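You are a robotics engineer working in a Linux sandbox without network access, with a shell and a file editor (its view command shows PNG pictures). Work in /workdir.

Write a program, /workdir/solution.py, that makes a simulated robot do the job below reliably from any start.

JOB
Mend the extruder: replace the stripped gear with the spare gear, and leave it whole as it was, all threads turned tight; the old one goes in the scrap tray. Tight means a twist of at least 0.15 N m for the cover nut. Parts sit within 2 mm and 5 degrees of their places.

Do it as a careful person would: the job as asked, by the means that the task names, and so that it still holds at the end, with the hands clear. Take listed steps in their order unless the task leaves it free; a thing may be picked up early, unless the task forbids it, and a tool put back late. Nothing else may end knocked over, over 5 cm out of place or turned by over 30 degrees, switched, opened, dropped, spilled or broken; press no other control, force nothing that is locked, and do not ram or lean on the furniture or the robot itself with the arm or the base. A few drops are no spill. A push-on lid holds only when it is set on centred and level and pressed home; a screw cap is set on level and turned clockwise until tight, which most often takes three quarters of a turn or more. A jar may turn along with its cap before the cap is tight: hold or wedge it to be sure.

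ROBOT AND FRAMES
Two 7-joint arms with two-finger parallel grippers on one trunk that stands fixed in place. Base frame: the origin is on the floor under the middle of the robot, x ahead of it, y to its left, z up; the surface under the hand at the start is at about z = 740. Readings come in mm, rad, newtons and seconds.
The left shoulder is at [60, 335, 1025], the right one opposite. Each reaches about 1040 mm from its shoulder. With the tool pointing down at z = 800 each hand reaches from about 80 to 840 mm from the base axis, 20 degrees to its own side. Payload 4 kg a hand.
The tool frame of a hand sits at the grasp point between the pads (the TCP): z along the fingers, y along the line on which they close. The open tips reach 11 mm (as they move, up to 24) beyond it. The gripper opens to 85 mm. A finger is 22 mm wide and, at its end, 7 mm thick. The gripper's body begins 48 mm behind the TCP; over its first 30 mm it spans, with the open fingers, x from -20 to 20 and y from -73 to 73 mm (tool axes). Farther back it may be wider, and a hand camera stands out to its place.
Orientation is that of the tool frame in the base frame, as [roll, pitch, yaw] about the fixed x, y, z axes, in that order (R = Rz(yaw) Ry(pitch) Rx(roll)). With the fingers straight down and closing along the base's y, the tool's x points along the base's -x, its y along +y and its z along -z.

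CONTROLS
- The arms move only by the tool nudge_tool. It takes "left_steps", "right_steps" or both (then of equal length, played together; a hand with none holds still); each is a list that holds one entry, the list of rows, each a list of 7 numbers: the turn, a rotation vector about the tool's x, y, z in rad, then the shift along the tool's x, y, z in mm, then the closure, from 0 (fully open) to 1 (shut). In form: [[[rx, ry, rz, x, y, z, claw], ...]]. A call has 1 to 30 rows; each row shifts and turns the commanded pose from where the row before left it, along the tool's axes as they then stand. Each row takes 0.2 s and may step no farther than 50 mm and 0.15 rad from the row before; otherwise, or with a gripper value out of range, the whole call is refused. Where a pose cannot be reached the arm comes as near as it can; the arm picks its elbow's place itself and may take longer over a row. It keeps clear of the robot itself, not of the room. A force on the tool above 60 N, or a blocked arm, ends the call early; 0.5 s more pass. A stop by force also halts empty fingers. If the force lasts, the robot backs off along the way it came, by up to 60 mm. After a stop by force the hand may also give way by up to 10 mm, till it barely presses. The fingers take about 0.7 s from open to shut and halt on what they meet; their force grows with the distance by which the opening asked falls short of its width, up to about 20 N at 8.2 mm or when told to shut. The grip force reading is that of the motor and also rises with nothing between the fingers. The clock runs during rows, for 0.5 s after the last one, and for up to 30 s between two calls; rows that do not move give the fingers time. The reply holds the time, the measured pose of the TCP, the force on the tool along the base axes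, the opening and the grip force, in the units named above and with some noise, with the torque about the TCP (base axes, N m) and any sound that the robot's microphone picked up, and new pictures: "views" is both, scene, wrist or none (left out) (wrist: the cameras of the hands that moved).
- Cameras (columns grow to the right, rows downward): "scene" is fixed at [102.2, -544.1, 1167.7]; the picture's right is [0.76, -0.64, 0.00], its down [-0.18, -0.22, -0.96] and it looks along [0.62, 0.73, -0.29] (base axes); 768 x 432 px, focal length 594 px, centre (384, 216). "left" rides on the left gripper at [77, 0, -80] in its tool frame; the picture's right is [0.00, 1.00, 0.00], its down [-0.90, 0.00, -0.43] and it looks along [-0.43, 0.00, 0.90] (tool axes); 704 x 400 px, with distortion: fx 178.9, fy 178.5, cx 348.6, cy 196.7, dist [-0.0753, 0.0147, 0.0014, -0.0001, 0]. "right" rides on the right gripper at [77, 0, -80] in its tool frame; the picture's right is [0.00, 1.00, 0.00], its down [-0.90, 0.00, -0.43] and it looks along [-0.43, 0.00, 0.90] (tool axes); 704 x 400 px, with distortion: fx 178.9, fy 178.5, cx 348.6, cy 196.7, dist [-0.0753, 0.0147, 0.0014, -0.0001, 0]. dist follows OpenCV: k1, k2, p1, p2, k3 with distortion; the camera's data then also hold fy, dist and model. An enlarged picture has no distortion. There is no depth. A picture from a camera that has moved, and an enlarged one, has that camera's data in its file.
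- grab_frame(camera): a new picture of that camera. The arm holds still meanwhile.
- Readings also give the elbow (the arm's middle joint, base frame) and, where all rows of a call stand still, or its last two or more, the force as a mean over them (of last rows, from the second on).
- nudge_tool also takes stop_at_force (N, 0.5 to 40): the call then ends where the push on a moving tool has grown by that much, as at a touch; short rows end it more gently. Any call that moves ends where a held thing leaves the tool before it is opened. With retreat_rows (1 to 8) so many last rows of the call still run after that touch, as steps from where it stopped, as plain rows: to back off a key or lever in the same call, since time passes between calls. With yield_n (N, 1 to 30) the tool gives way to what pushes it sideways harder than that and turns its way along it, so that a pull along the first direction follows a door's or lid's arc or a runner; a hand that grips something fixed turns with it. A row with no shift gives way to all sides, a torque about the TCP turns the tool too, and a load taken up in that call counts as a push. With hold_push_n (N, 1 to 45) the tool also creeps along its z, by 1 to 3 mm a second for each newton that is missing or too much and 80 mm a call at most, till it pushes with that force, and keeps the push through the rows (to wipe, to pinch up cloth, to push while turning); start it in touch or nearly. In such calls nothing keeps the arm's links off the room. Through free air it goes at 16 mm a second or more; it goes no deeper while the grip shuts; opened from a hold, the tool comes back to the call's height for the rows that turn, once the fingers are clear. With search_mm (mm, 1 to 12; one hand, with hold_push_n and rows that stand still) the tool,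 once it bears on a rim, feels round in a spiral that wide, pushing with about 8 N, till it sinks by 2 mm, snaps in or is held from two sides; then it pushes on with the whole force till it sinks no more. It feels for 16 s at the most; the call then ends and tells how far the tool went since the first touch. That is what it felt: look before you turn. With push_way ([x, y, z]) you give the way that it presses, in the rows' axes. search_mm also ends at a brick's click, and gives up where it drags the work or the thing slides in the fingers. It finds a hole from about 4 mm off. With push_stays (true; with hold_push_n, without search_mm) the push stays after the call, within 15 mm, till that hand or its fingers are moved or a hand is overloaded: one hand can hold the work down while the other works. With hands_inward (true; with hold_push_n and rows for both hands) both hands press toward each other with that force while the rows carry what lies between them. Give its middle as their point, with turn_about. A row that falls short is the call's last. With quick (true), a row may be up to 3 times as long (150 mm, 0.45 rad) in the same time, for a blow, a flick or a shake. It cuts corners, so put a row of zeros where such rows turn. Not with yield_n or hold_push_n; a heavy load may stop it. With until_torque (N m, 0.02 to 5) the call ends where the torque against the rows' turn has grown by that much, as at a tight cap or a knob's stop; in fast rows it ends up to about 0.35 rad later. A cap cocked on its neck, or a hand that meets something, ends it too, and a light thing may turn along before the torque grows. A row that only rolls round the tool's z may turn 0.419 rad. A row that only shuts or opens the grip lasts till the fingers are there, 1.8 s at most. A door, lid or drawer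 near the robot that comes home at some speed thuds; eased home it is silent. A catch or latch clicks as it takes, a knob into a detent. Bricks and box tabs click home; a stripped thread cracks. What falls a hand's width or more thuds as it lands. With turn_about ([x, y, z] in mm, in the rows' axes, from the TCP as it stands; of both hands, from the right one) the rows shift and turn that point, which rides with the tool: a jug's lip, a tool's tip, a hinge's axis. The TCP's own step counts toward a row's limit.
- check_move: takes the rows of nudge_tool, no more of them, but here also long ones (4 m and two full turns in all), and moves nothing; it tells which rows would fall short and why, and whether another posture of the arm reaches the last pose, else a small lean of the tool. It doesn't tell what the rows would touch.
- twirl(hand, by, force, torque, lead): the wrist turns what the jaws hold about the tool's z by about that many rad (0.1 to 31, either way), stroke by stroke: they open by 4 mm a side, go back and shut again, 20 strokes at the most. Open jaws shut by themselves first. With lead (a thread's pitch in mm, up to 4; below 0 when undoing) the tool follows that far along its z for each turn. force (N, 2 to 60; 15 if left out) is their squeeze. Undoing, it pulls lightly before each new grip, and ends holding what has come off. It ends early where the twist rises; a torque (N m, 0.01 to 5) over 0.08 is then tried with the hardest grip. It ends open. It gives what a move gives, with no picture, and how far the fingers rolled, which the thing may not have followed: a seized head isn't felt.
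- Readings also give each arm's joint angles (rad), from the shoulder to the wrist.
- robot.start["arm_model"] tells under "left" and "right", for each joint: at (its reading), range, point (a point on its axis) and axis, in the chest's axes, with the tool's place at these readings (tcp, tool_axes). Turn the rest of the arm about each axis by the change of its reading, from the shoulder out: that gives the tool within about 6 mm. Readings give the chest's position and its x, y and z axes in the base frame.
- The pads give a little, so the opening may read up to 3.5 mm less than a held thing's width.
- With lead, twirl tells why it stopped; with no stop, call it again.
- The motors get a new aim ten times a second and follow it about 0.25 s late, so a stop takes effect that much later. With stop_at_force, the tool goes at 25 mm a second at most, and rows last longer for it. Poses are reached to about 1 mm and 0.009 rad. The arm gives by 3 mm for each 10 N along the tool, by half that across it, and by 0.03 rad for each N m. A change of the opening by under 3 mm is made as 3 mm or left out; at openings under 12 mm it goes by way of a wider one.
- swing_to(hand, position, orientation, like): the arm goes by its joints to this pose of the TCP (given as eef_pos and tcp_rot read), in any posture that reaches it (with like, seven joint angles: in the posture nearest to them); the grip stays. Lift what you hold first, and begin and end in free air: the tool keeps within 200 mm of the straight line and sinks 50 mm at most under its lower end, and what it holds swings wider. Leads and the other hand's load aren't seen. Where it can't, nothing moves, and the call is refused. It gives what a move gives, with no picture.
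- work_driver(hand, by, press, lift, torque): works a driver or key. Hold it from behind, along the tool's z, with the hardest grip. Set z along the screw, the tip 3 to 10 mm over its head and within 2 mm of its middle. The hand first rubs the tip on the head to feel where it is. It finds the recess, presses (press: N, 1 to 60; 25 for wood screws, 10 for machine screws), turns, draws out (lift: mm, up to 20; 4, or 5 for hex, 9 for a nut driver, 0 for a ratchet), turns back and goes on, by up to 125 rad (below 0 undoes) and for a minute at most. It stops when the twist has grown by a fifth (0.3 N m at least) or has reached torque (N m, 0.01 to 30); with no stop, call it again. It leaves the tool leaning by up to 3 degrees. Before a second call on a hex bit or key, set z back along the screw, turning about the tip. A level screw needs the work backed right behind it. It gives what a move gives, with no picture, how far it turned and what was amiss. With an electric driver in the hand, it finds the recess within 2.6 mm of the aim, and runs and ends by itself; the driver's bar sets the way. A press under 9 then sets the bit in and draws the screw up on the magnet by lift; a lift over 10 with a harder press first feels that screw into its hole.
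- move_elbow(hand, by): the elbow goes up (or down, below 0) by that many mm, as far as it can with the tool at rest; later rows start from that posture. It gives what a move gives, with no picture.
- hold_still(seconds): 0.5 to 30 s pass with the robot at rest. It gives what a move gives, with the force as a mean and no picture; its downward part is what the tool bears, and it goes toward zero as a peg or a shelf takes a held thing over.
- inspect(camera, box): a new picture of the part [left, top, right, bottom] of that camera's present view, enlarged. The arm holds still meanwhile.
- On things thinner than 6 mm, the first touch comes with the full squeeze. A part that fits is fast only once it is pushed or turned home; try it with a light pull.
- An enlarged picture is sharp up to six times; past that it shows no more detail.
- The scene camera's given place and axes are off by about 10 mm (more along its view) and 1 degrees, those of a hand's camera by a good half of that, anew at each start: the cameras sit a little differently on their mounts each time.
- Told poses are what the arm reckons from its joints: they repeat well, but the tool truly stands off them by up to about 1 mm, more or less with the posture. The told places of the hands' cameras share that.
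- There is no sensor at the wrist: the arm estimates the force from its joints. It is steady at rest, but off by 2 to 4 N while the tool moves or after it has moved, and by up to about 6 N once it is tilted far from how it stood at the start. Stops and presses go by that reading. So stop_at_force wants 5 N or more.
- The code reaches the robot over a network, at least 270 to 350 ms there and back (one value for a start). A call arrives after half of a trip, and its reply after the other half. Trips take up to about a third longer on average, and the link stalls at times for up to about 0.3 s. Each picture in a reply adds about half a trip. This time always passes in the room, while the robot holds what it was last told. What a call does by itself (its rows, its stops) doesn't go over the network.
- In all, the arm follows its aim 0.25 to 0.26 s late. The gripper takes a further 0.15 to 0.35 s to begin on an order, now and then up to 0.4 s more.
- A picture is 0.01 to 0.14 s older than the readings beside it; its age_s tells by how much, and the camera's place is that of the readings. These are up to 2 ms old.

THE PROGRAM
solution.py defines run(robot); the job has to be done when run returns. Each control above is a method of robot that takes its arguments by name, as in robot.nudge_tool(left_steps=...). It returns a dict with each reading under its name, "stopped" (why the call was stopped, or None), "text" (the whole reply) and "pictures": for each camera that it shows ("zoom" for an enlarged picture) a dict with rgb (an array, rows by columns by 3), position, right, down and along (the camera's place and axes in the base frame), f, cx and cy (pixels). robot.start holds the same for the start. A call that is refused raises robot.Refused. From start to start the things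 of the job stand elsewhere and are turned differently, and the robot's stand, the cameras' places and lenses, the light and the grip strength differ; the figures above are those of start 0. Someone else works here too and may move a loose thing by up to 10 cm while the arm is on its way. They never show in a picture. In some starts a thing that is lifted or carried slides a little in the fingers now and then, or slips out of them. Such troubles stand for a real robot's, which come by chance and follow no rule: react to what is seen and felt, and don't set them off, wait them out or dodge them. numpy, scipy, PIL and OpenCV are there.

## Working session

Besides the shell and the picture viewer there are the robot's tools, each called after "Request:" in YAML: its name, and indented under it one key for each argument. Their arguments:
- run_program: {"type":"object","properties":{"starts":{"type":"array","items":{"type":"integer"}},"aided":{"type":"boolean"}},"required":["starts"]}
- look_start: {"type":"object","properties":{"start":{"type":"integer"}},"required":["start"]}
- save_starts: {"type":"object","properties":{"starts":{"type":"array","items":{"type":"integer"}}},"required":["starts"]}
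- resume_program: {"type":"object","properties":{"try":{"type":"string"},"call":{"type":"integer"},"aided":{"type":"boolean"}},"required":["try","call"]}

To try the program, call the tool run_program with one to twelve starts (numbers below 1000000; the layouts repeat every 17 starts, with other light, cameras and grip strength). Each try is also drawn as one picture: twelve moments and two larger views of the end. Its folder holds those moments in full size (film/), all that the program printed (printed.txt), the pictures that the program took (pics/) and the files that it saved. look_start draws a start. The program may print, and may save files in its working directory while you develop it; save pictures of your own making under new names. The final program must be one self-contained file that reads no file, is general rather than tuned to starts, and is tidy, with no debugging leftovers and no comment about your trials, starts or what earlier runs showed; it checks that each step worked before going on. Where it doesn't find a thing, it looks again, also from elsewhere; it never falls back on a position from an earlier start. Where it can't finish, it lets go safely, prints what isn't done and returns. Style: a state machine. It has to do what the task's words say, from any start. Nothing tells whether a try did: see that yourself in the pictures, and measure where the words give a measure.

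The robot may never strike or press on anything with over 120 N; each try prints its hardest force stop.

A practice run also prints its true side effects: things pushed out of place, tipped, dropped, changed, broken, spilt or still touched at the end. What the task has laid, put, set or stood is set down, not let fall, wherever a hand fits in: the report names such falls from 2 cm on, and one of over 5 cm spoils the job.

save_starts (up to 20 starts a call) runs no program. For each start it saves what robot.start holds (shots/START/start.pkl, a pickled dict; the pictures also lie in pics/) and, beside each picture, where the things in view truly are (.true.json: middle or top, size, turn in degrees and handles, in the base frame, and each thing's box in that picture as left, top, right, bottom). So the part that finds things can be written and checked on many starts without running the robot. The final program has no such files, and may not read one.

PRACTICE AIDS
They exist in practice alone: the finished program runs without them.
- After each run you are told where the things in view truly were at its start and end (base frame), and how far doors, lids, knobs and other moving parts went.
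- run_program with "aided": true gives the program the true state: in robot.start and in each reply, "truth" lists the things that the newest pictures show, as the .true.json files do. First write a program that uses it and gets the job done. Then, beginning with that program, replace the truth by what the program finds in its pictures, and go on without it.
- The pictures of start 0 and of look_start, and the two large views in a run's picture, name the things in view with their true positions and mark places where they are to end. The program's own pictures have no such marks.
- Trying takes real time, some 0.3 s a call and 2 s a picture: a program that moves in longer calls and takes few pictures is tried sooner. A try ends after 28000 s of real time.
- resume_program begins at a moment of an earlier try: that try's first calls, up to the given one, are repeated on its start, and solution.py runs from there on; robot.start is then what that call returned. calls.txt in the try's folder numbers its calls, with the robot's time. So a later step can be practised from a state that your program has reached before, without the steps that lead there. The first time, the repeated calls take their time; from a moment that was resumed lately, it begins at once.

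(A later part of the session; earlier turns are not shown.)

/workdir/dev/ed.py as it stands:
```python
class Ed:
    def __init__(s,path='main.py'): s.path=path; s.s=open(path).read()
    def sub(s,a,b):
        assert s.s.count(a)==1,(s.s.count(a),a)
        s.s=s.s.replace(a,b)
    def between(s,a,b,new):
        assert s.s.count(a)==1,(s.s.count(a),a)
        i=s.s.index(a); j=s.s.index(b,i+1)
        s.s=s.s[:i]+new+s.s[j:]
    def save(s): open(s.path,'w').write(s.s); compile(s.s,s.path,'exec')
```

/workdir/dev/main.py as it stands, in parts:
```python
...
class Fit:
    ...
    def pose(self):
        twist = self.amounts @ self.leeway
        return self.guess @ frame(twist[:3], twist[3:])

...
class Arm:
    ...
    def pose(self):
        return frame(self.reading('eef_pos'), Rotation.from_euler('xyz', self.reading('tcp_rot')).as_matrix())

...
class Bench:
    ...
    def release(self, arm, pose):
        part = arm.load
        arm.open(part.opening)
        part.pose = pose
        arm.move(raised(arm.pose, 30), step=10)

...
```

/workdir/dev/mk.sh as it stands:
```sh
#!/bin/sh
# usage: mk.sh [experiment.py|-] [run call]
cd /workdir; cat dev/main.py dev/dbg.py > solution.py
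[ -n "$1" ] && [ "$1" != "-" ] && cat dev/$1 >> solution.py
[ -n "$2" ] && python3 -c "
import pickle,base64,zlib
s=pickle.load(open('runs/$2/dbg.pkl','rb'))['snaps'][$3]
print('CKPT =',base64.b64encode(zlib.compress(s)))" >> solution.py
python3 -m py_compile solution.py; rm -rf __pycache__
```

Request:
run_program:
  starts: [76,77,78,79,80,81,82,83,84,85,86,87]

```text
start 76: the program ran to its end; ended at 1243 s after 351 calls; force stops 0; side effects: none; picture: runs/046_start76/film.png
truly, at the start (base frame, mm): spare gear middle [707.0, 11.0, 759.0], turned -39.0 degrees; extruder cover middle [631.0, -26.0, 825.0], turned -90.0 degrees; cover nut middle [631.0, 19.0, 837.0], turned -90.0 degrees; cover nut middle [631.0, -71.0, 837.0], turned -90.0 degrees; stripped gear middle [631.0, -36.0, 808.0], turned -84.0 degrees; scrap tray top [649.0, 112.0, 744.0], turned 92.0 degrees; scrap tray middle [649.0, 112.0, 749.0], turned -88.0 degrees; yellow fuse middle [605.0, -324.0, 756.0], turned -90.0 degrees
truly, at the end (base frame, mm): spare gear middle [631.0, -36.0, 808.0], turned -12.0 degrees; extruder cover middle [631.0, -27.0, 825.0], turned -90.0 degrees; cover nut middle [631.0, 19.0, 837.0], turned -124.0 degrees; cover nut middle [631.0, -71.0, 837.0], turned -124.0 degrees; stripped gear middle [649.0, 112.0, 763.0], turned -106.0 degrees; scrap tray top [649.0, 112.0, 744.0], turned 92.0 degrees; yellow fuse middle [605.0, -324.0, 756.0], turned -90.0 degrees; red fuse middle [605.0, -369.0, 756.0], turned -90.0 degrees; wireless module middle [605.0, -414.0, 754.0], turned -90.0 degrees; blue motor driver middle [657.0, -324.0, 759.0], turned -90.0 degrees; gold motor driver middle [657.0, -369.0, 759.0], turned -90.0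 degrees; blue motor driver middle [657.0, -414.0, 759.0], turned -90.0 degrees; blue motor driver middle [657.0, -459.0, 759.0], turned -90.0 degrees; scrap tray middle [649.0, 112.0, 749.0], turned -88.0 degrees
The extruder is mended.
clock 1242.6 calls 351 pics 69 cpu 28

start 77: the program ran to its end; ended at 1286 s after 374 calls; force stops 0; side effects: none; picture: runs/046_start77/film.png
truly, at the start (base frame, mm): spare gear middle [687.0, -120.0, 759.0], turned -24.0 degrees; extruder cover middle [631.0, -26.0, 825.0], turned -90.0 degrees; cover nut middle [631.0, 19.0, 837.0], turned -90.0 degrees; cover nut middle [631.0, -71.0, 837.0], turned -90.0 degrees; stripped gear middle [631.0, -36.0, 808.0], turned -84.0 degrees; scrap tray top [631.0, 189.0, 744.0], turned 90.0 degrees; scrap tray middle [631.0, 189.0, 749.0], turned -90.0 degrees; yellow fuse middle [605.0, -324.0, 756.0], turned -90.0 degrees; red fuse middle [605.0, -369.0, 756.0], turned -90.0 degrees; blue motor driver middle [657.0, -324.0, 759.0], turned -90.0 degrees; gold motor driver middle [657.0, -369.0, 759.0], turned -90.0 degrees; wireless module middle [605.0, -414.0, 754.0], turned -90.0 degrees; blue motor driver middle [657.0, -414.0, 759.0], turned -90.0 degrees; blue motor driver middle [657.0, -459.0, 759.0], turned -90.0 degrees
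truly, at the end (base frame, mm): spare gear middle [631.0, -36.0, 808.0], turned -24.0 degrees; extruder cover middle [631.0, -26.0, 825.0], turned -90.0 degrees; cover nut middle [631.0, 19.0, 837.0], turned -118.0 degrees; cover nut middle [631.0, -71.0, 837.0], turned -120.0 degrees; stripped gear middle [630.0, 189.0, 763.0], turned -108.0 degrees; scrap tray top [631.0, 189.0, 744.0], turned 90.0 degrees; yellow fuse middle [605.0, -324.0, 756.0], turned -90.0 degrees; red fuse middle [605.0, -369.0, 756.0], turned -90.0 degrees; wireless module middle [605.0, -414.0, 754.0], turned -90.0 degrees; blue motor driver middle [657.0, -324.0, 759.0], turned -90.0 degrees; gold motor driver middle [657.0, -369.0, 759.0], turned -90.0 degrees; scrap tray middle [631.0, 189.0, 749.0], turned -90.0 degrees; blue motor driver middle [657.0, -414.0, 759.0], turned -90.0 degrees; blue motor driver middle [657.0, -459.0, 759.0], turned -90.0 degrees
fit_gear: the spare gear is not where it was
The extruder is mended.
clock 1285.7 calls 374 pics 75 cpu 36

start 78: the program ran to its end; ended at 1285 s after 378 calls; force stops 0; side effects: none; picture: runs/046_start78/film.png
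truly, at the start (base frame, mm): spare gear middle [524.0, 112.0, 759.0], turned 4.0 degrees; extruder cover middle [681.0, 23.0, 825.0], turned -90.0 degrees; cover nut middle [681.0, 68.0, 837.0], turned -90.0 degrees; cover nut middle [681.0, -22.0, 837.0], turned -90.0 degrees; stripped gear middle [681.0, 13.0, 808.0], turned -84.0 degrees; scrap tray top [634.0, 153.0, 744.0], turned 18.0 degrees; yellow fuse middle [655.0, -274.0, 756.0], turned -90.0 degrees; red fuse middle [655.0, -319.0, 756.0], turned -90.0 degrees; blue motor driver middle [707.0, -274.0, 759.0], turned -90.0 degrees; wireless module middle [655.0, -364.0, 754.0], turned -90.0 degrees; gold motor driver middle [707.0, -319.0, 759.0], turned -90.0 degrees; scrap tray middle [634.0, 153.0, 749.0], turned -162.0 degrees
truly, at the end (base frame, mm): spare gear middle [681.0, 13.0, 808.0], turned 24.0 degrees; extruder cover middle [681.0, 24.0, 825.0], turned -90.0 degrees; cover nut middle [681.0, 68.0, 837.0], turned 61.0 degrees; cover nut middle [681.0, -22.0, 837.0], turned -117.0 degrees; stripped gear middle [634.0, 153.0, 763.0], turned -102.0 degrees; scrap tray top [634.0, 153.0, 744.0], turned 18.0 degrees; wireless module middle [655.0, -364.0, 754.0], turned -90.0 degrees; scrap tray middle [634.0, 153.0, 749.0], turned -162.0 degrees; gold motor driver middle [707.0, -319.0, 759.0], turned -90.0 degrees; blue motor driver middle [707.0, -274.0, 759.0], turned -90.0 degrees; blue motor driver middle [707.0, -364.0, 759.0], turned -90.0 degrees; blue motor driver middle [707.0, -409.0, 759.0], turned -90.0 degrees
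fit_cover: the cover is not where it was
The extruder is mended.
clock 1285.2 calls 378 pics 78 cpu 37

start 79: the program ran to its end; ended at 1441 s after 457 calls; force stops 0; side effects: none; picture: runs/046_start79/film.png
truly, at the start (base frame, mm): spare gear middle [505.0, 56.0, 759.0], turned -10.0 degrees; extruder cover middle [631.0, 24.0, 825.0], turned -90.0 degrees; cover nut middle [631.0, 69.0, 837.0], turned -90.0 degrees; cover nut middle [631.0, -21.0, 837.0], turned -90.0 degrees; stripped gear middle [631.0, 14.0, 808.0], turned -84.0 degrees; scrap tray top [631.0, 239.0, 744.0], turned 90.0 degrees; scrap tray middle [631.0, 239.0, 749.0], turned -90.0 degrees; yellow fuse middle [605.0, -274.0, 756.0], turned -90.0 degrees; red fuse middle [605.0, -319.0, 756.0], turned -90.0 degrees; blue motor driver middle [657.0, -274.0, 759.0], turned -90.0 degrees; wireless module middle [605.0, -364.0, 754.0], turned -90.0 degrees; gold motor driver middle [657.0, -319.0, 759.0], turned -90.0 degrees; blue motor driver middle [657.0, -364.0, 759.0], turned -90.0 degrees
truly, at the end (base frame, mm): spare gear middle [631.0, 14.0, 808.0], turned -1.0 degrees; extruder cover middle [631.0, 24.0, 825.0], turned -90.0 degrees; cover nut middle [631.0, 69.0, 837.0], turned 61.0 degrees; cover nut middle [631.0, -21.0, 837.0], turned -117.0 degrees; stripped gear middle [631.0, 238.0, 763.0], turned -108.0 degrees; scrap tray top [631.0, 239.0, 744.0], turned 90.0 degrees; red fuse middle [605.0, -319.0, 756.0], turned -90.0 degrees; yellow fuse middle [605.0, -274.0, 756.0], turned -90.0 degrees; wireless module middle [605.0, -364.0, 754.0], turned -90.0 degrees; scrap tray middle [631.0, 239.0, 749.0], turned -90.0 degrees; gold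 motor driver middle [657.0, -319.0, 759.0], turned -90.0 degrees; blue motor driver middle [657.0, -274.0, 759.0], turned -90.0 degrees; blue motor driver middle [657.0, -364.0, 759.0], turned -90.0 degrees; blue motor driver middle [657.0, -409.0, 759.0], turned -90.0 degrees
fit_cover: the cover slipped out of the fingers
fit_cover: the left arm was held up: stopped in row 1 (left hand): the held thing left the tool; the commanded pose is now the measured one
The extruder is mended.
clock 1440.7 calls 457 pics 90 cpu 51

start 80: the program ran to its end; ended at 1341 s after 407 calls; force stops 0; side effects: none; picture: runs/046_start80/film.png
truly, at the start (base frame, mm): spare gear middle [551.0, -32.0, 759.0], turned -99.0 degrees; extruder cover middle [681.0, -76.0, 825.0], turned -90.0 degrees; cover nut middle [681.0, -31.0, 837.0], turned -90.0 degrees; cover nut middle [681.0, -121.0, 837.0], turned -90.0 degrees; stripped gear middle [681.0, -86.0, 808.0], turned -84.0 degrees; scrap tray top [681.0, 139.0, 744.0], turned 90.0 degrees; scrap tray middle [681.0, 139.0, 749.0], turned -90.0 degrees; yellow fuse middle [655.0, -374.0, 756.0], turned -90.0 degrees; red fuse middle [655.0, -419.0, 756.0], turned -90.0 degrees; blue motor driver middle [707.0, -374.0, 759.0], turned -90.0 degrees; wireless module middle [655.0, -464.0, 754.0], turned -90.0 degrees; gold motor driver middle [707.0, -419.0, 759.0], turned -90.0 degrees; blue motor driver middle [707.0, -464.0, 759.0], turned -90.0 degrees
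truly, at the end (base frame, mm): spare gear middle [681.0, -87.0, 808.0], turned -107.0 degrees; extruder cover middle [681.0, -77.0, 825.0], turned -90.0 degrees; cover nut middle [681.0, -31.0, 837.0], turned -130.0 degrees; cover nut middle [681.0, -121.0, 837.0], turned -133.0 degrees; stripped gear middle [686.0, 143.0, 762.0], turned -169.0 degrees; scrap tray top [681.0, 139.0, 744.0], turned 90.0 degrees; yellow fuse middle [655.0, -374.0, 756.0], turned -90.0 degrees; red fuse middle [655.0, -419.0, 756.0], turned -90.0 degrees; wireless module middle [655.0, -464.0, 754.0], turned -90.0 degrees; blue motor driver middle [707.0, -374.0, 759.0], turned -90.0 degrees; gold motor driver middle [707.0, -419.0, 759.0], turned -90.0 degrees; scrap tray middle [681.0, 139.0, 749.0], turned -90.0 degrees; blue motor driver middle [707.0, -464.0, 759.0], turned -90.0 degrees
scrap_gear: the stripped gear does not stand where it was set down
The extruder is mended.
clock 1340.9 calls 407 pics 81 cpu 38

start 81: the program ran to its end; ended at 1303 s after 389 calls; force stops 0; side effects: none; picture: runs/046_start81/film.png
truly, at the start (base frame, mm): spare gear middle [492.0, -105.0, 759.0], turned -142.0 degrees; extruder cover middle [681.0, -26.0, 825.0], turned -90.0 degrees; cover nut middle [681.0, 19.0, 837.0], turned -90.0 degrees; cover nut middle [681.0, -71.0, 837.0], turned -90.0 degrees; stripped gear middle [681.0, -36.0, 808.0], turned -84.0 degrees; scrap tray top [725.0, 101.0, 744.0], turned -126.0 degrees; yellow fuse middle [655.0, -324.0, 756.0], turned -90.0 degrees; red fuse middle [655.0, -369.0, 756.0], turned -90.0 degrees; wireless module middle [655.0, -414.0, 754.0], turned -90.0 degrees; blue motor driver middle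 [707.0, -324.0, 759.0], turned -90.0 degrees; gold motor driver middle [707.0, -369.0, 759.0], turned -90.0 degrees; blue motor driver middle [707.0, -414.0, 759.0], turned -90.0 degrees; blue motor driver middle [707.0, -459.0, 759.0], turned -90.0 degrees
truly, at the end (base frame, mm): spare gear middle [681.0, -36.0, 808.0], turned -156.0 degrees; extruder cover middle [680.0, -26.0, 825.0], turned -90.0 degrees; cover nut middle [681.0, 19.0, 837.0], turned 40.0 degrees; cover nut middle [681.0, -71.0, 837.0], turned -139.0 degrees; stripped gear middle [727.0, 101.0, 763.0], turned -90.0 degrees; scrap tray top [725.0, 101.0, 744.0], turned -126.0 degrees; yellow fuse middle [655.0, -324.0, 756.0], turned -90.0 degrees; red fuse middle [655.0, -369.0, 756.0], turned -90.0 degrees; wireless module middle [655.0, -414.0, 754.0], turned -90.0 degrees; blue motor driver middle [707.0, -324.0, 759.0], turned -90.0 degrees; gold motor driver middle [707.0, -369.0, 759.0], turned -90.0 degrees; blue motor driver middle [707.0, -414.0, 759.0], turned -90.0 degrees; blue motor driver middle [707.0, -459.0, 759.0], turned -90.0 degrees
The extruder is mended.
clock 1302.6 calls 389 pics 77 cpu 29

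start 82: the program ran to its end; ended at 1262 s after 361 calls; force stops 0; side effects: none; picture: runs/046_start82/film.png
truly, at the start (base frame, mm): spare gear middle [470.0, -69.0, 759.0], turned 162.0 degrees; extruder cover middle [631.0, 24.0, 825.0], turned -90.0 degrees; cover nut middle [631.0, 69.0, 837.0], turned -90.0 degrees; cover nut middle [631.0, -21.0, 837.0], turned -90.0 degrees; stripped gear middle [631.0, 14.0, 808.0], turned -84.0 degrees; scrap tray top [631.0, 239.0, 744.0], turned 90.0 degrees; yellow fuse middle [605.0, -274.0, 756.0], turned -90.0 degrees; scrap tray middle [631.0, 239.0, 749.0], turned -90.0 degrees; red fuse middle [605.0, -319.0, 756.0], turned -90.0 degrees; blue motor driver middle [657.0, -274.0, 759.0], turned -90.0 degrees; gold motor driver middle [657.0, -319.0, 759.0], turned -90.0 degrees; wireless module middle [605.0, -364.0, 754.0], turned -90.0 degrees; blue motor driver middle [657.0, -364.0, 759.0], turned -90.0 degrees
truly, at the end (base frame, mm): spare gear middle [631.0, 14.0, 808.0], turned -180.0 degrees; extruder cover middle [631.0, 24.0, 825.0], turned -90.0 degrees; cover nut middle [631.0, 69.0, 837.0], turned 57.0 degrees; cover nut middle [631.0, -21.0, 837.0], turned -119.0 degrees; stripped gear middle [630.0, 238.0, 763.0], turned -109.0 degrees; scrap tray top [631.0, 239.0, 744.0], turned 90.0 degrees; red fuse middle [605.0, -319.0, 756.0], turned -90.0 degrees; yellow fuse middle [605.0, -274.0, 756.0], turned -90.0 degrees; wireless module middle [605.0, -364.0, 754.0], turned -90.0 degrees; scrap tray middle [631.0, 239.0, 749.0], turned -90.0 degrees; gold motor driver middle [657.0, -319.0, 759.0], turned -90.0 degrees; blue motor driver middle [657.0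, -274.0, 759.0], turned -90.0 degrees; blue motor driver middle [657.0, -364.0, 759.0], turned -90.0 degrees; blue motor driver middle [657.0, -409.0, 759.0], turned -90.0 degrees
The extruder is mended.
clock 1262.3 calls 361 pics 74 cpu 29

start 83: the program ran to its end; ended at 1270 s after 369 calls; force stops 0; side effects: none; picture: runs/046_start83/film.png
truly, at the start (base frame, mm): spare gear middle [698.0, -148.0, 759.0], turned -94.0 degrees; extruder cover middle [631.0, -27.0, 825.0], turned -90.0 degrees; cover nut middle [631.0, 18.0, 837.0], turned -90.0 degrees; cover nut middle [631.0, -72.0, 837.0], turned -90.0 degrees; stripped gear middle [631.0, -37.0, 808.0], turned -84.0 degrees; scrap tray top [631.0, 189.0, 744.0], turned 90.0 degrees; scrap tray middle [631.0, 189.0, 749.0], turned -90.0 degrees; blue motor driver middle [657.0, -324.0, 759.0], turned -90.0 degrees; wireless module middle [605.0, -414.0, 754.0], turned -90.0 degrees; gold motor driver middle [657.0, -369.0, 759.0], turned -90.0 degrees
truly, at the end (base frame, mm): spare gear middle [631.0, -36.0, 808.0], turned -108.0 degrees; extruder cover middle [630.0, -26.0, 825.0], turned -90.0 degrees; cover nut middle [631.0, 18.0, 837.0], turned -131.0 degrees; cover nut middle [631.0, -72.0, 837.0], turned -132.0 degrees; stripped gear middle [631.0, 187.0, 763.0], turned -108.0 degrees; scrap tray top [631.0, 188.0, 744.0], turned 90.0 degrees; wireless module middle [605.0, -414.0, 754.0], turned -90.0 degrees; blue motor driver middle [657.0, -324.0, 759.0], turned -90.0 degrees; gold motor driver middle [657.0, -369.0, 759.0], turned -90.0 degrees; scrap tray middle [631.0, 188.0, 749.0], turned -90.0 degrees; blue motor driver middle [657.0, -414.0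, 759.0], turned -90.0 degrees; blue motor driver middle [657.0, -459.0, 759.0], turned -90.0 degrees
The extruder is mended.
clock 1269.4 calls 369 pics 71 cpu 28

start 84: the program ran to its end; ended at 1332 s after 399 calls; force stops 0; side effects: none; picture: runs/046_start84/film.png
truly, at the start (base frame, mm): spare gear middle [392.0, -243.0, 759.0], turned -178.0 degrees; extruder cover middle [581.0, -76.0, 825.0], turned -90.0 degrees; cover nut middle [581.0, -31.0, 837.0], turned -90.0 degrees; cover nut middle [581.0, -121.0, 837.0], turned -90.0 degrees; stripped gear middle [581.0, -86.0, 808.0], turned -84.0 degrees; scrap tray top [581.0, 139.0, 744.0], turned 90.0 degrees; scrap tray middle [581.0, 139.0, 749.0], turned -90.0 degrees; yellow fuse middle [555.0, -374.0, 756.0], turned -90.0 degrees; red fuse middle [555.0, -419.0, 756.0], turned -90.0 degrees; blue motor driver middle [607.0, -374.0, 759.0], turned -90.0 degrees; gold motor driver middle [607.0, -419.0, 759.0], turned -90.0 degrees; wireless module middle [555.0, -464.0, 754.0], turned -90.0 degrees; blue motor driver middle [607.0, -464.0, 759.0], turned -90.0 degrees; extruder leaflet middle [824.0, 36.0, 873.0], turned -104.0 degrees; blue motor driver middle [607.0, -509.0, 759.0], turned -90.0 degrees
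truly, at the end (base frame, mm): spare gear middle [581.0, -86.0, 808.0], turned 167.0 degrees; extruder cover middle [581.0, -76.0, 825.0], turned -90.0 degrees; cover nut middle [581.0, -31.0, 837.0], turned -126.0 degrees; cover nut middle [581.0, -121.0, 837.0], turned -120.0 degrees; stripped gear middle [580.0, 139.0, 763.0], turned -108.0 degrees; scrap tray top [581.0, 139.0, 744.0], turned 90.0 degrees; yellow fuse middle [555.0, -374.0, 756.0], turned -90.0 degrees; red fuse middle [555.0, -419.0, 756.0], turned -90.0 degrees; blue motor driver middle [607.0, -374.0, 759.0], turned -90.0 degrees; wireless module middle [555.0, -464.0, 754.0], turned -90.0 degrees; gold motor driver middle [607.0, -419.0, 759.0], turned -90.0 degrees; scrap tray middle [581.0, 139.0, 749.0], turned -90.0 degrees; blue motor driver middle [607.0, -464.0, 759.0], turned -90.0 degrees; blue motor driver middle [607.0, -509.0, 759.0], turned -90.0 degrees
screw_on: the fingers did not close on the cover nut
The extruder is mended.
clock 1332.0 calls 399 pics 81 cpu 35

start 85: the program ran to its end; ended at 1300 s after 380 calls; force stops 0; side effects: none; picture: runs/046_start85/film.png
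truly, at the start (base frame, mm): spare gear middle [706.0, -97.0, 759.0], turned -147.0 degrees; extruder cover middle [631.0, 23.0, 825.0], turned -90.0 degrees; cover nut middle [631.0, 68.0, 837.0], turned -90.0 degrees; cover nut middle [631.0, -22.0, 837.0], turned -90.0 degrees; stripped gear middle [631.0, 13.0, 808.0], turned -84.0 degrees; scrap tray top [594.0, 160.0, 744.0], turned -10.0 degrees; yellow fuse middle [605.0, -274.0, 756.0], turned -90.0 degrees; blue motor driver middle [657.0, -274.0, 759.0], turned -90.0 degrees; gold motor driver middle [657.0, -319.0, 759.0], turned -90.0 degrees; wireless module middle [605.0, -364.0, 754.0], turned -90.0 degrees; blue motor driver middle [657.0, -364.0, 759.0], turned -90.0 degrees; blue motor driver middle [657.0, -409.0, 759.0], turned -90.0 degrees; scrap tray middle [594.0, 160.0, 749.0], turned 170.0 degrees
truly, at the end (base frame, mm): spare gear middle [631.0, 13.0, 808.0], turned -156.0 degrees; extruder cover middle [631.0, 24.0, 825.0], turned -90.0 degrees; cover nut middle [631.0, 69.0, 837.0], turned 40.0 degrees; cover nut middle [631.0, -22.0, 837.0], turned -124.0 degrees; stripped gear middle [590.0, 162.0, 763.0], turned -101.0 degrees; scrap tray top [594.0, 160.0, 744.0], turned -10.0 degrees; yellow fuse middle [605.0, -274.0, 756.0], turned -90.0 degrees; wireless module middle [605.0, -364.0, 754.0], turned -90.0 degrees; scrap tray middle [594.0, 160.0, 749.0], turned 170.0 degrees; gold motor driver middle [657.0, -319.0, 759.0], turned -90.0 degrees; blue motor driver middle [657.0, -274.0, 759.0], turned -90.0 degrees; blue motor driver middle [657.0, -364.0, 759.0], turned -90.0 degrees; blue motor driver middle [657.0, -409.0, 759.0], turned -90.0 degrees
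The extruder is mended.
clock 1300.0 calls 380 pics 72 cpu 28

start 86: the program ran to its end; ended at 1245 s after 360 calls; force stops 0; side effects: none; picture: runs/046_start86/film.png
truly, at the start (base frame, mm): spare gear middle [605.0, -215.0, 759.0], turned 43.0 degrees; extruder cover middle [581.0, -76.0, 825.0], turned -90.0 degrees; cover nut middle [581.0, -31.0, 837.0], turned -90.0 degrees; cover nut middle [581.0, -121.0, 837.0], turned -90.0 degrees; stripped gear middle [581.0, -86.0, 808.0], turned -84.0 degrees; scrap tray top [561.0, 58.0, 744.0], turned 88.0 degrees; yellow fuse middle [555.0, -374.0, 756.0], turned -90.0 degrees; scrap tray middle [561.0, 58.0, 749.0], turned -92.0 degrees; blue motor driver middle [607.0, -374.0, 759.0], turned -90.0 degrees; red fuse middle [555.0, -419.0, 756.0], turned -90.0 degrees; gold motor driver middle [607.0, -419.0, 759.0], turned -90.0 degrees; wireless module middle [555.0, -464.0, 754.0], turned -90.0 degrees; blue motor driver middle [607.0, -464.0, 759.0], turned -90.0 degrees; blue motor driver middle [607.0, -509.0, 759.0], turned -90.0 degrees; extruder leaflet middle [813.0, 52.0, 873.0], turned -83.0 degrees
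truly, at the end (base frame, mm): spare gear middle [581.0, -86.0, 808.0], turned 36.0 degrees; extruder cover middle [581.0, -76.0, 825.0], turned -91.0 degrees; cover nut middle [581.0, -31.0, 837.0], turned -123.0 degrees; cover nut middle [581.0, -121.0, 837.0], turned -125.0 degrees; stripped gear middle [560.0, 58.0, 763.0], turned -104.0 degrees; scrap tray top [561.0, 58.0, 744.0], turned 88.0 degrees; yellow fuse middle [555.0, -374.0, 756.0], turned -90.0 degrees; red fuse middle [555.0, -419.0, 756.0], turned -90.0 degrees; blue motor driver middle [607.0, -374.0, 759.0], turned -90.0 degrees; wireless module middle [555.0, -464.0, 754.0], turned -90.0 degrees; gold motor driver middle [607.0, -419.0, 759.0], turned -90.0 degrees; blue motor driver middle [607.0, -464.0, 759.0], turned -90.0 degrees; blue motor driver middle [607.0, -509.0, 759.0], turned -90.0 degrees; scrap tray middle [561.0, 58.0, 749.0], turned -92.0 degrees
The extruder is mended.
clock 1244.4 calls 360 pics 70 cpu 28

start 87: the program ran to its end; ended at 1250 s after 348 calls; force stops 0; side effects: none; picture: runs/046_start87/film.png
truly, at the start (base frame, mm): spare gear middle [706.0, -243.0, 759.0], turned 172.0 degrees; extruder cover middle [631.0, -126.0, 825.0], turned -90.0 degrees; cover nut middle [631.0, -81.0, 837.0], turned -90.0 degrees; cover nut middle [631.0, -171.0, 837.0], turned -90.0 degrees; stripped gear middle [631.0, -136.0, 808.0], turned -84.0 degrees; scrap tray top [631.0, 89.0, 744.0], turned 90.0 degrees; yellow fuse middle [605.0, -424.0, 756.0], turned -90.0 degrees; scrap tray middle [631.0, 89.0, 749.0], turned -90.0 degrees; red fuse middle [605.0, -469.0, 756.0], turned -90.0 degrees; blue motor driver middle [657.0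, -424.0, 759.0], turned -90.0 degrees; wireless module middle [605.0, -514.0, 754.0], turned -90.0 degrees; gold motor driver middle [657.0, -469.0, 759.0], turned -90.0 degrees; blue motor driver middle [657.0, -514.0, 759.0], turned -90.0 degrees; blue motor driver middle [657.0, -559.0, 759.0], turned -90.0 degrees
truly, at the end (base frame, mm): spare gear middle [631.0, -136.0, 808.0], turned 168.0 degrees; extruder cover middle [632.0, -126.0, 825.0], turned -90.0 degrees; cover nut middle [631.0, -81.0, 837.0], turned -115.0 degrees; cover nut middle [631.0, -171.0, 837.0], turned -115.0 degrees; stripped gear middle [631.0, 89.0, 763.0], turned -48.0 degrees; scrap tray top [631.0, 89.0, 744.0], turned 90.0 degrees; yellow fuse middle [605.0, -424.0, 756.0], turned -90.0 degrees; red fuse middle [605.0, -469.0, 756.0], turned -90.0 degrees; blue motor driver middle [657.0, -424.0, 759.0], turned -90.0 degrees; wireless module middle [605.0, -514.0, 754.0], turned -90.0 degrees; gold motor driver middle [657.0, -469.0, 759.0], turned -90.0 degrees; scrap tray middle [631.0, 89.0, 749.0], turned -90.0 degrees; blue motor driver middle [657.0, -514.0, 759.0], turned -90.0 degrees
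The extruder is mended.
clock 1250.2 calls 348 pics 69 cpu 27
```

```bash
cd /workdir/dev; grep -B6 -A16 "SETBACK the cover slipped" ../runs/046_start79/log.txt | grep -v "FIT fit_freely" | sed -E 's/ J\[[^]]*\]//' | cut -c1-200;  echo ......; grep -B8 -A6 "held up" ../runs/046_start79/log.txt | sed -E 's/ J\[[^]]*\]//' | cut -c1-230; grep -il "crack" ../runs/04[56]*/log.txt
```

```text
228 t749 l fit_cover>put_home>insert>feel {'stop_at_force': 14} [631.2, 25.5, 871.8] y1.57 F [-0.5, -1.7, -0.2] Tz -0.11 w 31.9 30.0   
229 t750 l fit_cover>put_home>insert>hover>carry>travel>rise>move  [631.0, 25.1, 884.5] y1.57 F [-2.1, 0.5, 0.3] Tz -0.02 w 31.9 29.9   
230 t751 l fit_cover>put_home>insert>hover>carry>travel>move  [631.0, 22.9, 885.7] y1.57 F [-0.5, 0.5, 0.3] Tz 0.05 w 31.9 29.6   
   232 FIT steady cover q0.73 [630.9  22.8 863.3] y90.1 l0.4 moved [-0.1 -0.2 -2.7] 
   232 FIT slid cover q0.73 [630.9  22.7 863.4] y90.1 l0.3 moved [-0.1 -0.2 -2.6] 
233 t757 l fit_cover>put_home>insert>hover>carry>move  [630.4, 23.7, 881.9] y1.57 F [-0.2, -0.5, -1.3] Tz -0.19 w 0.0 23.7  stopped in row 1 (left hand): the held thing left the tool; the commanded po
!!! SETBACK the cover slipped out of the fingers
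=== RECOVER after call 233
234 t758 l recover>find_again>travel>move  [630.7, 23.9, 882.1] y1.47 F [-1.3, -1.4, 0.7] Tz 0.02 w 0.0 24.1  stopped in row 1 (left hand): the held thing left the tool; the commanded pose is now the 
!!! SETBACK the left arm was held up: stopped in row 1 (left hand): the held thing left the tool; the commanded pose is now the measured one
   MISS [ 0.7 -1.2 -2.4] stretch 670
=== RECOVER after call 234
235 t760 l recover>find_again>travel>move  [629.6, 24.8, 884.4] y0.30 F [-1.7, 0.8, -1.1] Tz 0.07 w 0.0 24.3   
238 t765 l recover>find_again>search>travel>move  [656.2, 25.8, 939.8] y0.30 F [-3.0, 0.9, 0.9] Tz -0.05 w 0.0 23.8   
   240 SPOTS cover [[494, 30]]
   240 SPOTS cover [[914, -316], [790, -46], [774, 192], [594, 22], [480, 14]]
......
229 t750 l fit_cover>put_home>insert>hover>carry>travel>rise>move  [631.0, 25.1, 884.5] y1.57 F [-2.1, 0.5, 0.3] Tz -0.02 w 31.9 29.9   
230 t751 l fit_cover>put_home>insert>hover>carry>travel>move  [631.0, 22.9, 885.7] y1.57 F [-0.5, 0.5, 0.3] Tz 0.05 w 31.9 29.6   
   232 FIT steady cover q0.73 [630.9  22.8 863.3] y90.1 l0.4 moved [-0.1 -0.2 -2.7] 
   232 FIT slid cover q0.73 [630.9  22.7 863.4] y90.1 l0.3 moved [-0.1 -0.2 -2.6] 
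233 t757 l fit_cover>put_home>insert>hover>carry>move  [630.4, 23.7, 881.9] y1.57 F [-0.2, -0.5, -1.3] Tz -0.19 w 0.0 23.7  stopped in row 1 (left hand): the held thing left the tool; the commanded pose is now the measured one 
!!! SETBACK the cover slipped out of the fingers
=== RECOVER after call 233
234 t758 l recover>find_again>travel>move  [630.7, 23.9, 882.1] y1.47 F [-1.3, -1.4, 0.7] Tz 0.02 w 0.0 24.1  stopped in row 1 (left hand): the held thing left the tool; the commanded pose is now the measured one 
!!! SETBACK the left arm was held up: stopped in row 1 (left hand): the held thing left the tool; the commanded pose is now the measured one
   MISS [ 0.7 -1.2 -2.4] stretch 670
=== RECOVER after call 234
235 t760 l recover>find_again>travel>move  [629.6, 24.8, 884.4] y0.30 F [-1.7, 0.8, -1.1] Tz 0.07 w 0.0 24.3   
   237 FIT fit_freely cover q0.26 [629.8  17.7 828.5] y89.7 l1.6 moved [-1.  -5.3  1.5] 
   237 FIT fit_freely cover q0.24 [629.7  18.6 832.6] y89.2 l3.3 moved [-1.1 -4.4 -2.5] 
   237 FIT fit_freely cover q0.19 [631.4  25.4 837.9] y90.7 l4.6 moved [ 0.7  2.4 -5.1] 
```

```bash
cd /workdir/dev; sed -n '/^21[4-9] t/,/^228 t/p' ../runs/046_start79/log.txt | sed -E 's/ J\[[^]]*\]//; s/fit_cover>put_home>//' | cut -c1-330 | head -24; sed -n '/^238 t/,/^29[0-9] t/p' ../runs/046_start79/log.txt | grep "FIT\|===\|!!!\|shut\|set_down" | grep -v "q0.[0-5]" | sed -E 's/ J\[[^]]*\]//' | cut -c1-150 | head -30; grep -c "search_mm" ../runs/04[56]*/log.txt | tr '\n' ' '
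```

```text
214 t709 l take>reach_for>lower>feel {'stop_at_force': 6} [485.1, -73.8, 765.1] y1.57 F [-1.4, -0.4, 0.1] Tz -0.04 w 41.4 0.0   
215 t711 l take>grasp>shut  [485.1, -73.9, 765.4] y1.57 F [-1.6, -0.2, 0.2] Tz -0.04 w 31.9 29.7   
216 t713 l take>lift>feel {'stop_at_force': 14} [485.3, -74.0, 771.4] y1.57 F [-3.9, -0.7, -1.5] Tz -0.03 w 31.9 29.9   
217 t714 l take>lift>rise>move  [485.1, -73.3, 884.7] y1.57 F [-0.7, -1.5, -0.5] Tz 0.08 w 31.9 30.1   
218 t716 l insert>hover>carry>travel>move  [630.5, 22.8, 884.8] y1.57 F [-2.4, 0.5, -0.3] Tz 0.08 w 31.9 29.9   
   220 FIT steady cover q0.78 [630.5  22.7 865.3] y90.2 l0.2 moved [-0.  0. -0.] 
   220 FIT slid cover q0.78 [630.5  22.7 865.3] y90.2 l0.2 moved [-0.  0. -0.] 
221 t721 l insert>hover>carry>move  [630.8, 23.1, 878.7] y1.57 F [-3.6, -2.4, 1.5] Tz 0.19 w 31.9 30.0   
222 t722 l insert>lower>move  [630.6, 22.5, 871.3] y1.57 F [-1.3, 1.4, -2.4] Tz 0.09 w 31.9 29.9   
223 t723 l insert>lower>move  [631.5, 23.9, 869.2] y1.57 F [-2.8, -1.3, -1.1] Tz 0.07 w 31.9 30.1   
224 t726 l insert>lower>feel {'stop_at_force': 6} [630.4, 22.9, 849.4] y1.56 F [-3.4, -2.7, 0.4] Tz 0.07 w 31.9 29.1   
225 t727 l insert>lower>feel {'stop_at_force': 6} [630.5, 22.7, 848.7] y1.57 F [-2.7, -1.9, -2.6] Tz 0.05 w 31.9 30.4  stopped in row 3 (left hand): the force on the tool changed by as much as was asked; the commanded pose now lies on the row's line, as far along as the tool got 
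226 t729 l insert>lower>feel {'stop_at_force': 6} [630.8, 22.6, 848.7] y1.57 F [-2.1, -1.0, -3.0] Tz 0.1 w 31.9 30.1  stopped in row 3 (left hand): the force on the tool changed by as much as was asked; the commanded pose now lies on the row's line, as far along as the tool got 
227 t746 l insert {'hold_push_n': 8, 'search_mm': 3, 'push_way': [0.002999995500002025, -0.0015926457495540791, 0.9999942317366216]} [630.9, 24.2, 848.5] y1.55 F [-2.7, -3.9, 6.6] Tz 0.24 w 31.9 29.9   left joints allow a turn about the tool's z of: [2.443, -4.363] | the left tool went since the first touch: [-0.1, 1.7, -0.3]
228 t749 l insert>feel {'stop_at_force': 14} [631.2, 25.5, 871.8] y1.57 F [-0.5, -1.7, -0.2] Tz -0.11 w 31.9 30.0   
   242 FIT fit_freely cover q0.74 [494.8  29.3 744.8] y88.4 l1.0 moved [ 0.8 -0.7 -5.6] 
   242 FIT fit_freely cover q0.74 [494.8  29.3 744.9] y88.4 l0.9 moved [ 0.8 -0.7 -5.6] 
   242 FIT fit_freely cover q0.64 [494.8  29.3 744.9] y-91.5 l0.7 moved [ 0.8 -0.7 -5.5] 
   242 FIT fit_freely cover q0.64 [494.8  29.3 745. ] y-91.5 l0.6 moved [ 0.8 -0.7 -5.4] 
   268 FIT fit_freely cover q0.96 [495.3  30.3 745.1] y-91.2 l0.1 moved [ 0.5  1.1 -1.4] 
   271 FIT fit_freely cover q0.85 [494.9  30.3 745.3] y-91.2 l0.2 moved [-0.4 -0.5 -0.3] 
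276 t824 l recover>take>grasp>shut  [495.4, 83.7, 766.8] y-1.58 F [-3.3, -1.7, 1.0] Tz 0.31 w 31.9 29.3   
282 t838 l recover>park>set_down>feel {'stop_at_force': 6} [395.9, 307.7, 845.8] y1.57 F [-2.6, 0.1, 1.6] Tz 0.16 w 31.9 30.4  stopped in row 7 (left 
283 t840 l recover>park>set_down>release>open  [395.8, 307.9, 845.8] y1.58 F [-3.9, 0.4, 1.4] Tz 0.41 w 41.0 0.0   
284 t841 l recover>park>set_down>release>move  [395.9, 307.1, 875.4] y1.58 F [-4.5, -1.7, 1.0] Tz 0.52 w 41.0 0.1   
   290 FIT fit_freely cover q0.77 [395.6 324.5 745.3] y89.8 l0.3 moved [-0.4  0.5 -5.2] 
   290 FIT fit_freely cover q0.76 [395.8 324.6 744.7] y89.8 l1.8 moved [-0.2  0.6 -5.7] 
   290 FIT fit_freely cover q0.76 [395.4 324.4 745.8] y89.7 l1.1 moved [-0.6  0.4 -4.7] 
   290 FIT fit_freely cover q0.65 [395.5 324.4 745.6] y-90.2 l0.1 moved [-0.5  0.4 -4.9] 
   290 FIT fit_freely cover q0.65 [395.3 324.3 746.3] y-90.3 l1.5 moved [-0.7  0.3 -4.2] 
   290 FIT fit_freely cover q0.64 [395.8 324.6 744.8] y-90.2 l2.0 moved [-0.2  0.6 -5.7] 
../runs/045_start64/log.txt:0 ../runs/045_start65/log.txt:0 ../runs/045_start66/log.txt:0 ../runs/045_start67/log.txt:0 ../runs/045_start68/log.txt:0 ../runs/045_start69/log.txt:0 ../runs/045_start70/log.txt:0 ../runs/045_start71/log.txt:0 ../runs/045_start72/log.txt:0 ../runs/045_start73/log.txt:0 ../runs/045_start74/log.txt:0 ../runs/045_start75/log.txt:0 ../runs/046_start76/log.txt:0 ../runs/046_start77/log.txt:0 ../runs/046_start78/log.txt:0 ../runs/046_start79/log.txt:1 ../runs/046_start80/log.txt:1 ../runs/046_start81/log.txt:1 ../runs/046_start82/log.txt:0 ../runs/046_start83/log.txt:1 ../runs/046_start84/log.txt:0 ../runs/046_start85/log.txt:0 ../runs/046_start86/log.txt:1 ../runs/046_start87/log.txt:0 
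```

```bash
cd /workdir/dev; for f in $(grep -l search_mm ../runs/0{33,37,38,44,45,46}_*/log.txt); do echo $f; grep -B3 -A1 search_mm $f | sed -E 's/ J\[[^]]*\]//; s/put_home>//; s/\{.hold_push[^}]*\}/SEARCH/; s/\{.stop_at[^}]*\}//; s/stopped in row ([0-9]+).*/STOP\1/; s/(left|right) joints allow[^|]*//; s/Tz [-0-9.]* //' | cut -c1-190; done | head -90
```

```text
../runs/033_start34/log.txt
229 t743 r fit_cover>insert>lower>move  [632.1, 23.8, 869.6] y-1.57 F [-0.2, 0.8, 1.0] w 31.8 23.6  
230 t745 r fit_cover>insert>lower>feel  [631.7, 24.3, 847.5] y-1.57 F [1.5, 0.3, 0.4] w 31.8 23.7  
231 t746 r fit_cover>insert>lower>feel  [632.4, 24.2, 846.7] y-1.58 F [0.0, -0.3, 3.9] w 31.8 23.7  
232 t764 r fit_cover>insert SEARCH [631.5, 24.8, 845.7] y-1.59 F [4.6, -2.2, 7.7] w 31.8 23.7  | the right tool went since the first touch: [-0.9, 0.5, -0.6]
233 t766 r fit_cover>insert>release>open  [631.5, 24.8, 845.7] y-1.59 F [0.1, 0.1, -0.4] w 41.1 0.1  
../runs/037_start49/log.txt
212 t723 r fit_cover>insert>lower>move  [630.5, -27.5, 867.8] y-1.57 F [0.7, 0.1, 0.2] w 32.0 24.7  
213 t726 r fit_cover>insert>lower>feel  [631.6, -26.9, 847.1] y-1.57 F [-0.2, 0.7, -0.9] w 32.0 24.7  
214 t727 r fit_cover>insert>lower>feel  [631.8, -26.7, 845.4] y-1.57 F [-1.3, 0.8, 3.7] w 32.0 24.9  
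215 t738 r fit_cover>insert SEARCH [631.5, -27.1, 845.2] y-1.57 F [-0.9, 1.5, 0.6] w 32.0 24.9 STOP5
216 t740 r fit_cover>insert>release>open  [631.2, -27.4, 845.0] y-1.57 F [-0.9, 1.1, -0.1] w 41.3 0.1  
../runs/038_start52/log.txt
213 t727 r fit_cover>insert>lower>feel  [581.5, -75.7, 848.0] y-1.57 F [0.2, -0.3, -0.6] w 31.8 39.9  
214 t729 r fit_cover>insert>lower>feel  [581.6, -75.5, 845.8] y-1.58 F [0.2, -1.4, 0.3] w 31.8 39.4 STOP2
215 t730 r fit_cover>insert>lower>feel  [581.7, -75.3, 846.1] y-1.58 F [0.2, -0.9, 4.3] w 31.8 39.4  
216 t739 r fit_cover>insert SEARCH [580.4, -74.5, 845.6] y-1.57 F [0.3, -2.3, -0.1] w 31.8 39.7 STOP5
217 t740 r fit_cover>insert>release>open  [580.4, -74.5, 845.6] y-1.57 F [-0.1, -1.8, -0.2] w 41.1 0.1  
../runs/038_start63/log.txt
223 t754 r fit_cover>insert>lower>move  [681.0, -76.7, 869.9] y-1.58 F [0.2, -1.8, -0.4] w 31.9 27.6  
224 t756 r fit_cover>insert>lower>feel  [681.3, -75.7, 847.5] y-1.58 F [-0.2, -1.7, -1.0] w 31.9 28.0  
225 t758 r fit_cover>insert>lower>feel  [681.6, -75.5, 847.1] y-1.58 F [-0.6, -0.5, 4.4] w 31.9 27.6  
226 t767 r fit_cover>insert SEARCH [680.2, -74.9, 846.5] y-1.57 F [-0.2, -2.2, 1.2] w 31.9 27.4 STOP5
227 t768 r fit_cover>insert>release>open  [680.2, -74.9, 846.4] y-1.57 F [-0.7, -2.1, 1.0] w 41.3 0.0  
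../runs/044_start53/log.txt
211 t731 r fit_cover>insert>lower>move  [631.1, -126.0, 870.1] y-1.57 F [0.9, -0.4, -0.4] w 32.0 29.6   
212 t734 r fit_cover>insert>lower>feel  [631.1, -125.6, 847.0] y-1.57 F [0.7, 1.3, -0.1] w 32.0 29.7   
213 t735 r fit_cover>insert>lower>feel  [631.5, -125.2, 846.5] y-1.57 F [-0.7, 0.3, 5.0] w 32.0 29.7   
214 t744 r fit_cover>insert SEARCH [630.3, -123.8, 846.1] y-1.58 F [1.0, -1.0, -2.1] w 32.0 29.8  STOP5
215 t746 r fit_cover>insert>release>open  [630.3, -123.8, 846.1] y-1.58 F [0.8, -0.4, -1.5] w 41.2 0.0   
../runs/046_start79/log.txt
224 t726 l fit_cover>insert>lower>feel  [630.4, 22.9, 849.4] y1.56 F [-3.4, -2.7, 0.4] w 31.9 29.1   
225 t727 l fit_cover>insert>lower>feel  [630.5, 22.7, 848.7] y1.57 F [-2.7, -1.9, -2.6] w 31.9 30.4  STOP3
226 t729 l fit_cover>insert>lower>feel  [630.8, 22.6, 848.7] y1.57 F [-2.1, -1.0, -3.0] w 31.9 30.1  STOP3
227 t746 l fit_cover>insert SEARCH [630.9, 24.2, 848.5] y1.55 F [-2.7, -3.9, 6.6] w 31.9 29.9   | the left tool went since the first touch: [-0.1, 1.7, -0.3]
228 t749 l fit_cover>insert>feel  [631.2, 25.5, 871.8] y1.57 F [-0.5, -1.7, -0.2] w 31.9 30.0   
../runs/046_start80/log.txt
242 t773 r fit_cover>insert>lower>feel  [681.4, -75.8, 847.4] y-1.58 F [0.0, -2.7, -3.3] w 32.0 38.6   
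243 t775 r fit_cover>insert>lower>feel  [681.8, -75.7, 846.4] y-1.58 F [-1.1, -2.6, -1.3] w 32.0 38.9  STOP2
244 t776 r fit_cover>insert>lower>feel  [681.5, -76.1, 846.3] y-1.58 F [-1.0, -3.2, 3.1] w 32.0 38.5   
245 t785 r fit_cover>insert SEARCH [682.0, -74.5, 846.0] y-1.57 F [-1.3, -1.8, -0.4] w 32.0 39.0  STOP5
246 t788 r fit_cover>insert>feel  [681.4, -76.0, 877.9] y-1.57 F [-1.6, -0.6, -3.8] w 32.0 38.4   
../runs/046_start81/log.txt
232 t741 r fit_cover>insert>lower>feel  [680.8, -26.5, 846.9] y-1.58 F [0.5, 3.0, 0.8] w 32.0 43.9   
233 t742 r fit_cover>insert>lower>feel  [681.2, -26.0, 845.8] y-1.58 F [0.4, 2.2, 1.0] w 32.0 43.6  STOP2
234 t744 r fit_cover>insert>lower>feel  [681.2, -25.7, 846.1] y-1.57 F [0.7, 1.9, 5.5] w 32.0 43.6   
235 t752 r fit_cover>insert SEARCH [680.1, -24.4, 845.3] y-1.57 F [0.7, 0.5, 0.6] w 32.0 44.4  STOP5
236 t754 r fit_cover>insert>release>open  [680.0, -24.4, 845.2] y-1.57 F [-0.3, 0.3, 0.4] w 41.1 0.0   
../runs/046_start83/log.txt
214 t721 r fit_cover>insert>lower>move  [631.6, -26.8, 870.2] y-1.58 F [-0.7, 0.8, 0.4] w 32.0 38.4   
215 t723 r fit_cover>insert>lower>feel  [631.9, -26.9, 849.5] y-1.58 F [-0.5, 1.6, -0.1] w 32.0 38.6   
216 t724 r fit_cover>insert>lower>feel  [631.3, -26.4, 847.7] y-1.59 F [0.4, -0.3, 4.3] w 32.0 39.1   
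217 t733 r fit_cover>insert SEARCH [630.3, -25.3, 847.3] y-1.58 F [0.4, -0.3, -0.4] w 32.0 38.8  STOP5
218 t735 r fit_cover>insert>release>open  [630.3, -25.3, 847.3] y-1.58 F [0.1, 0.1, -0.5] w 41.3 0.1   
../runs/046_start86/log.txt
214 t714 r fit_cover>insert>lower>move  [581.1, -76.2, 867.9] y-1.57 F [-0.7, -1.9, -1.2] w 31.9 29.7   
215 t716 r fit_cover>insert>lower>feel  [581.2, -76.7, 845.3] y-1.57 F [-0.2, -0.5, -1.0] w 31.9 30.3   
216 t717 r fit_cover>insert>lower>feel  [581.6, -76.4, 845.1] y-1.57 F [-0.4, -0.5, 2.8] w 31.9 29.5   
217 t726 r fit_cover>insert SEARCH [580.8, -75.5, 844.5] y-1.58 F [-0.3, -0.9, -2.1] w 31.9 29.9  STOP5
218 t728 r fit_cover>insert>release>open  [580.8, -75.5, 844.6] y-1.58 F [-0.2, -0.5, -1.7] w 41.2 0.0   
```

```bash
cd /workdir/dev; python3 - <<'EOF'
from ed import Ed
e=Ed()
e.sub("""            if arm.pose[2, 3] > tool[2, 3] + 1.5:
                down""","""            if arm.pose[2, 3] > tool[2, 3] + 2.5:
                down""")
e.sub("""            if arm.pose[2, 3] < tool[2, 3] + 1.5:
                self.release(arm, home)""","""            if arm.pose[2, 3] < tool[2, 3] + 4:
                self.release(arm, home)""")
e.save()
EOF
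cp main.py main_v9.py; python fake.py 0 q; timeout 500 python fake.py 3 q 1 2 3 4 5 6 7 8 9 10 11 12 2>&1 | tail -12 | cut -c1-200; ./mk.sh
```

```text
(no output)
```

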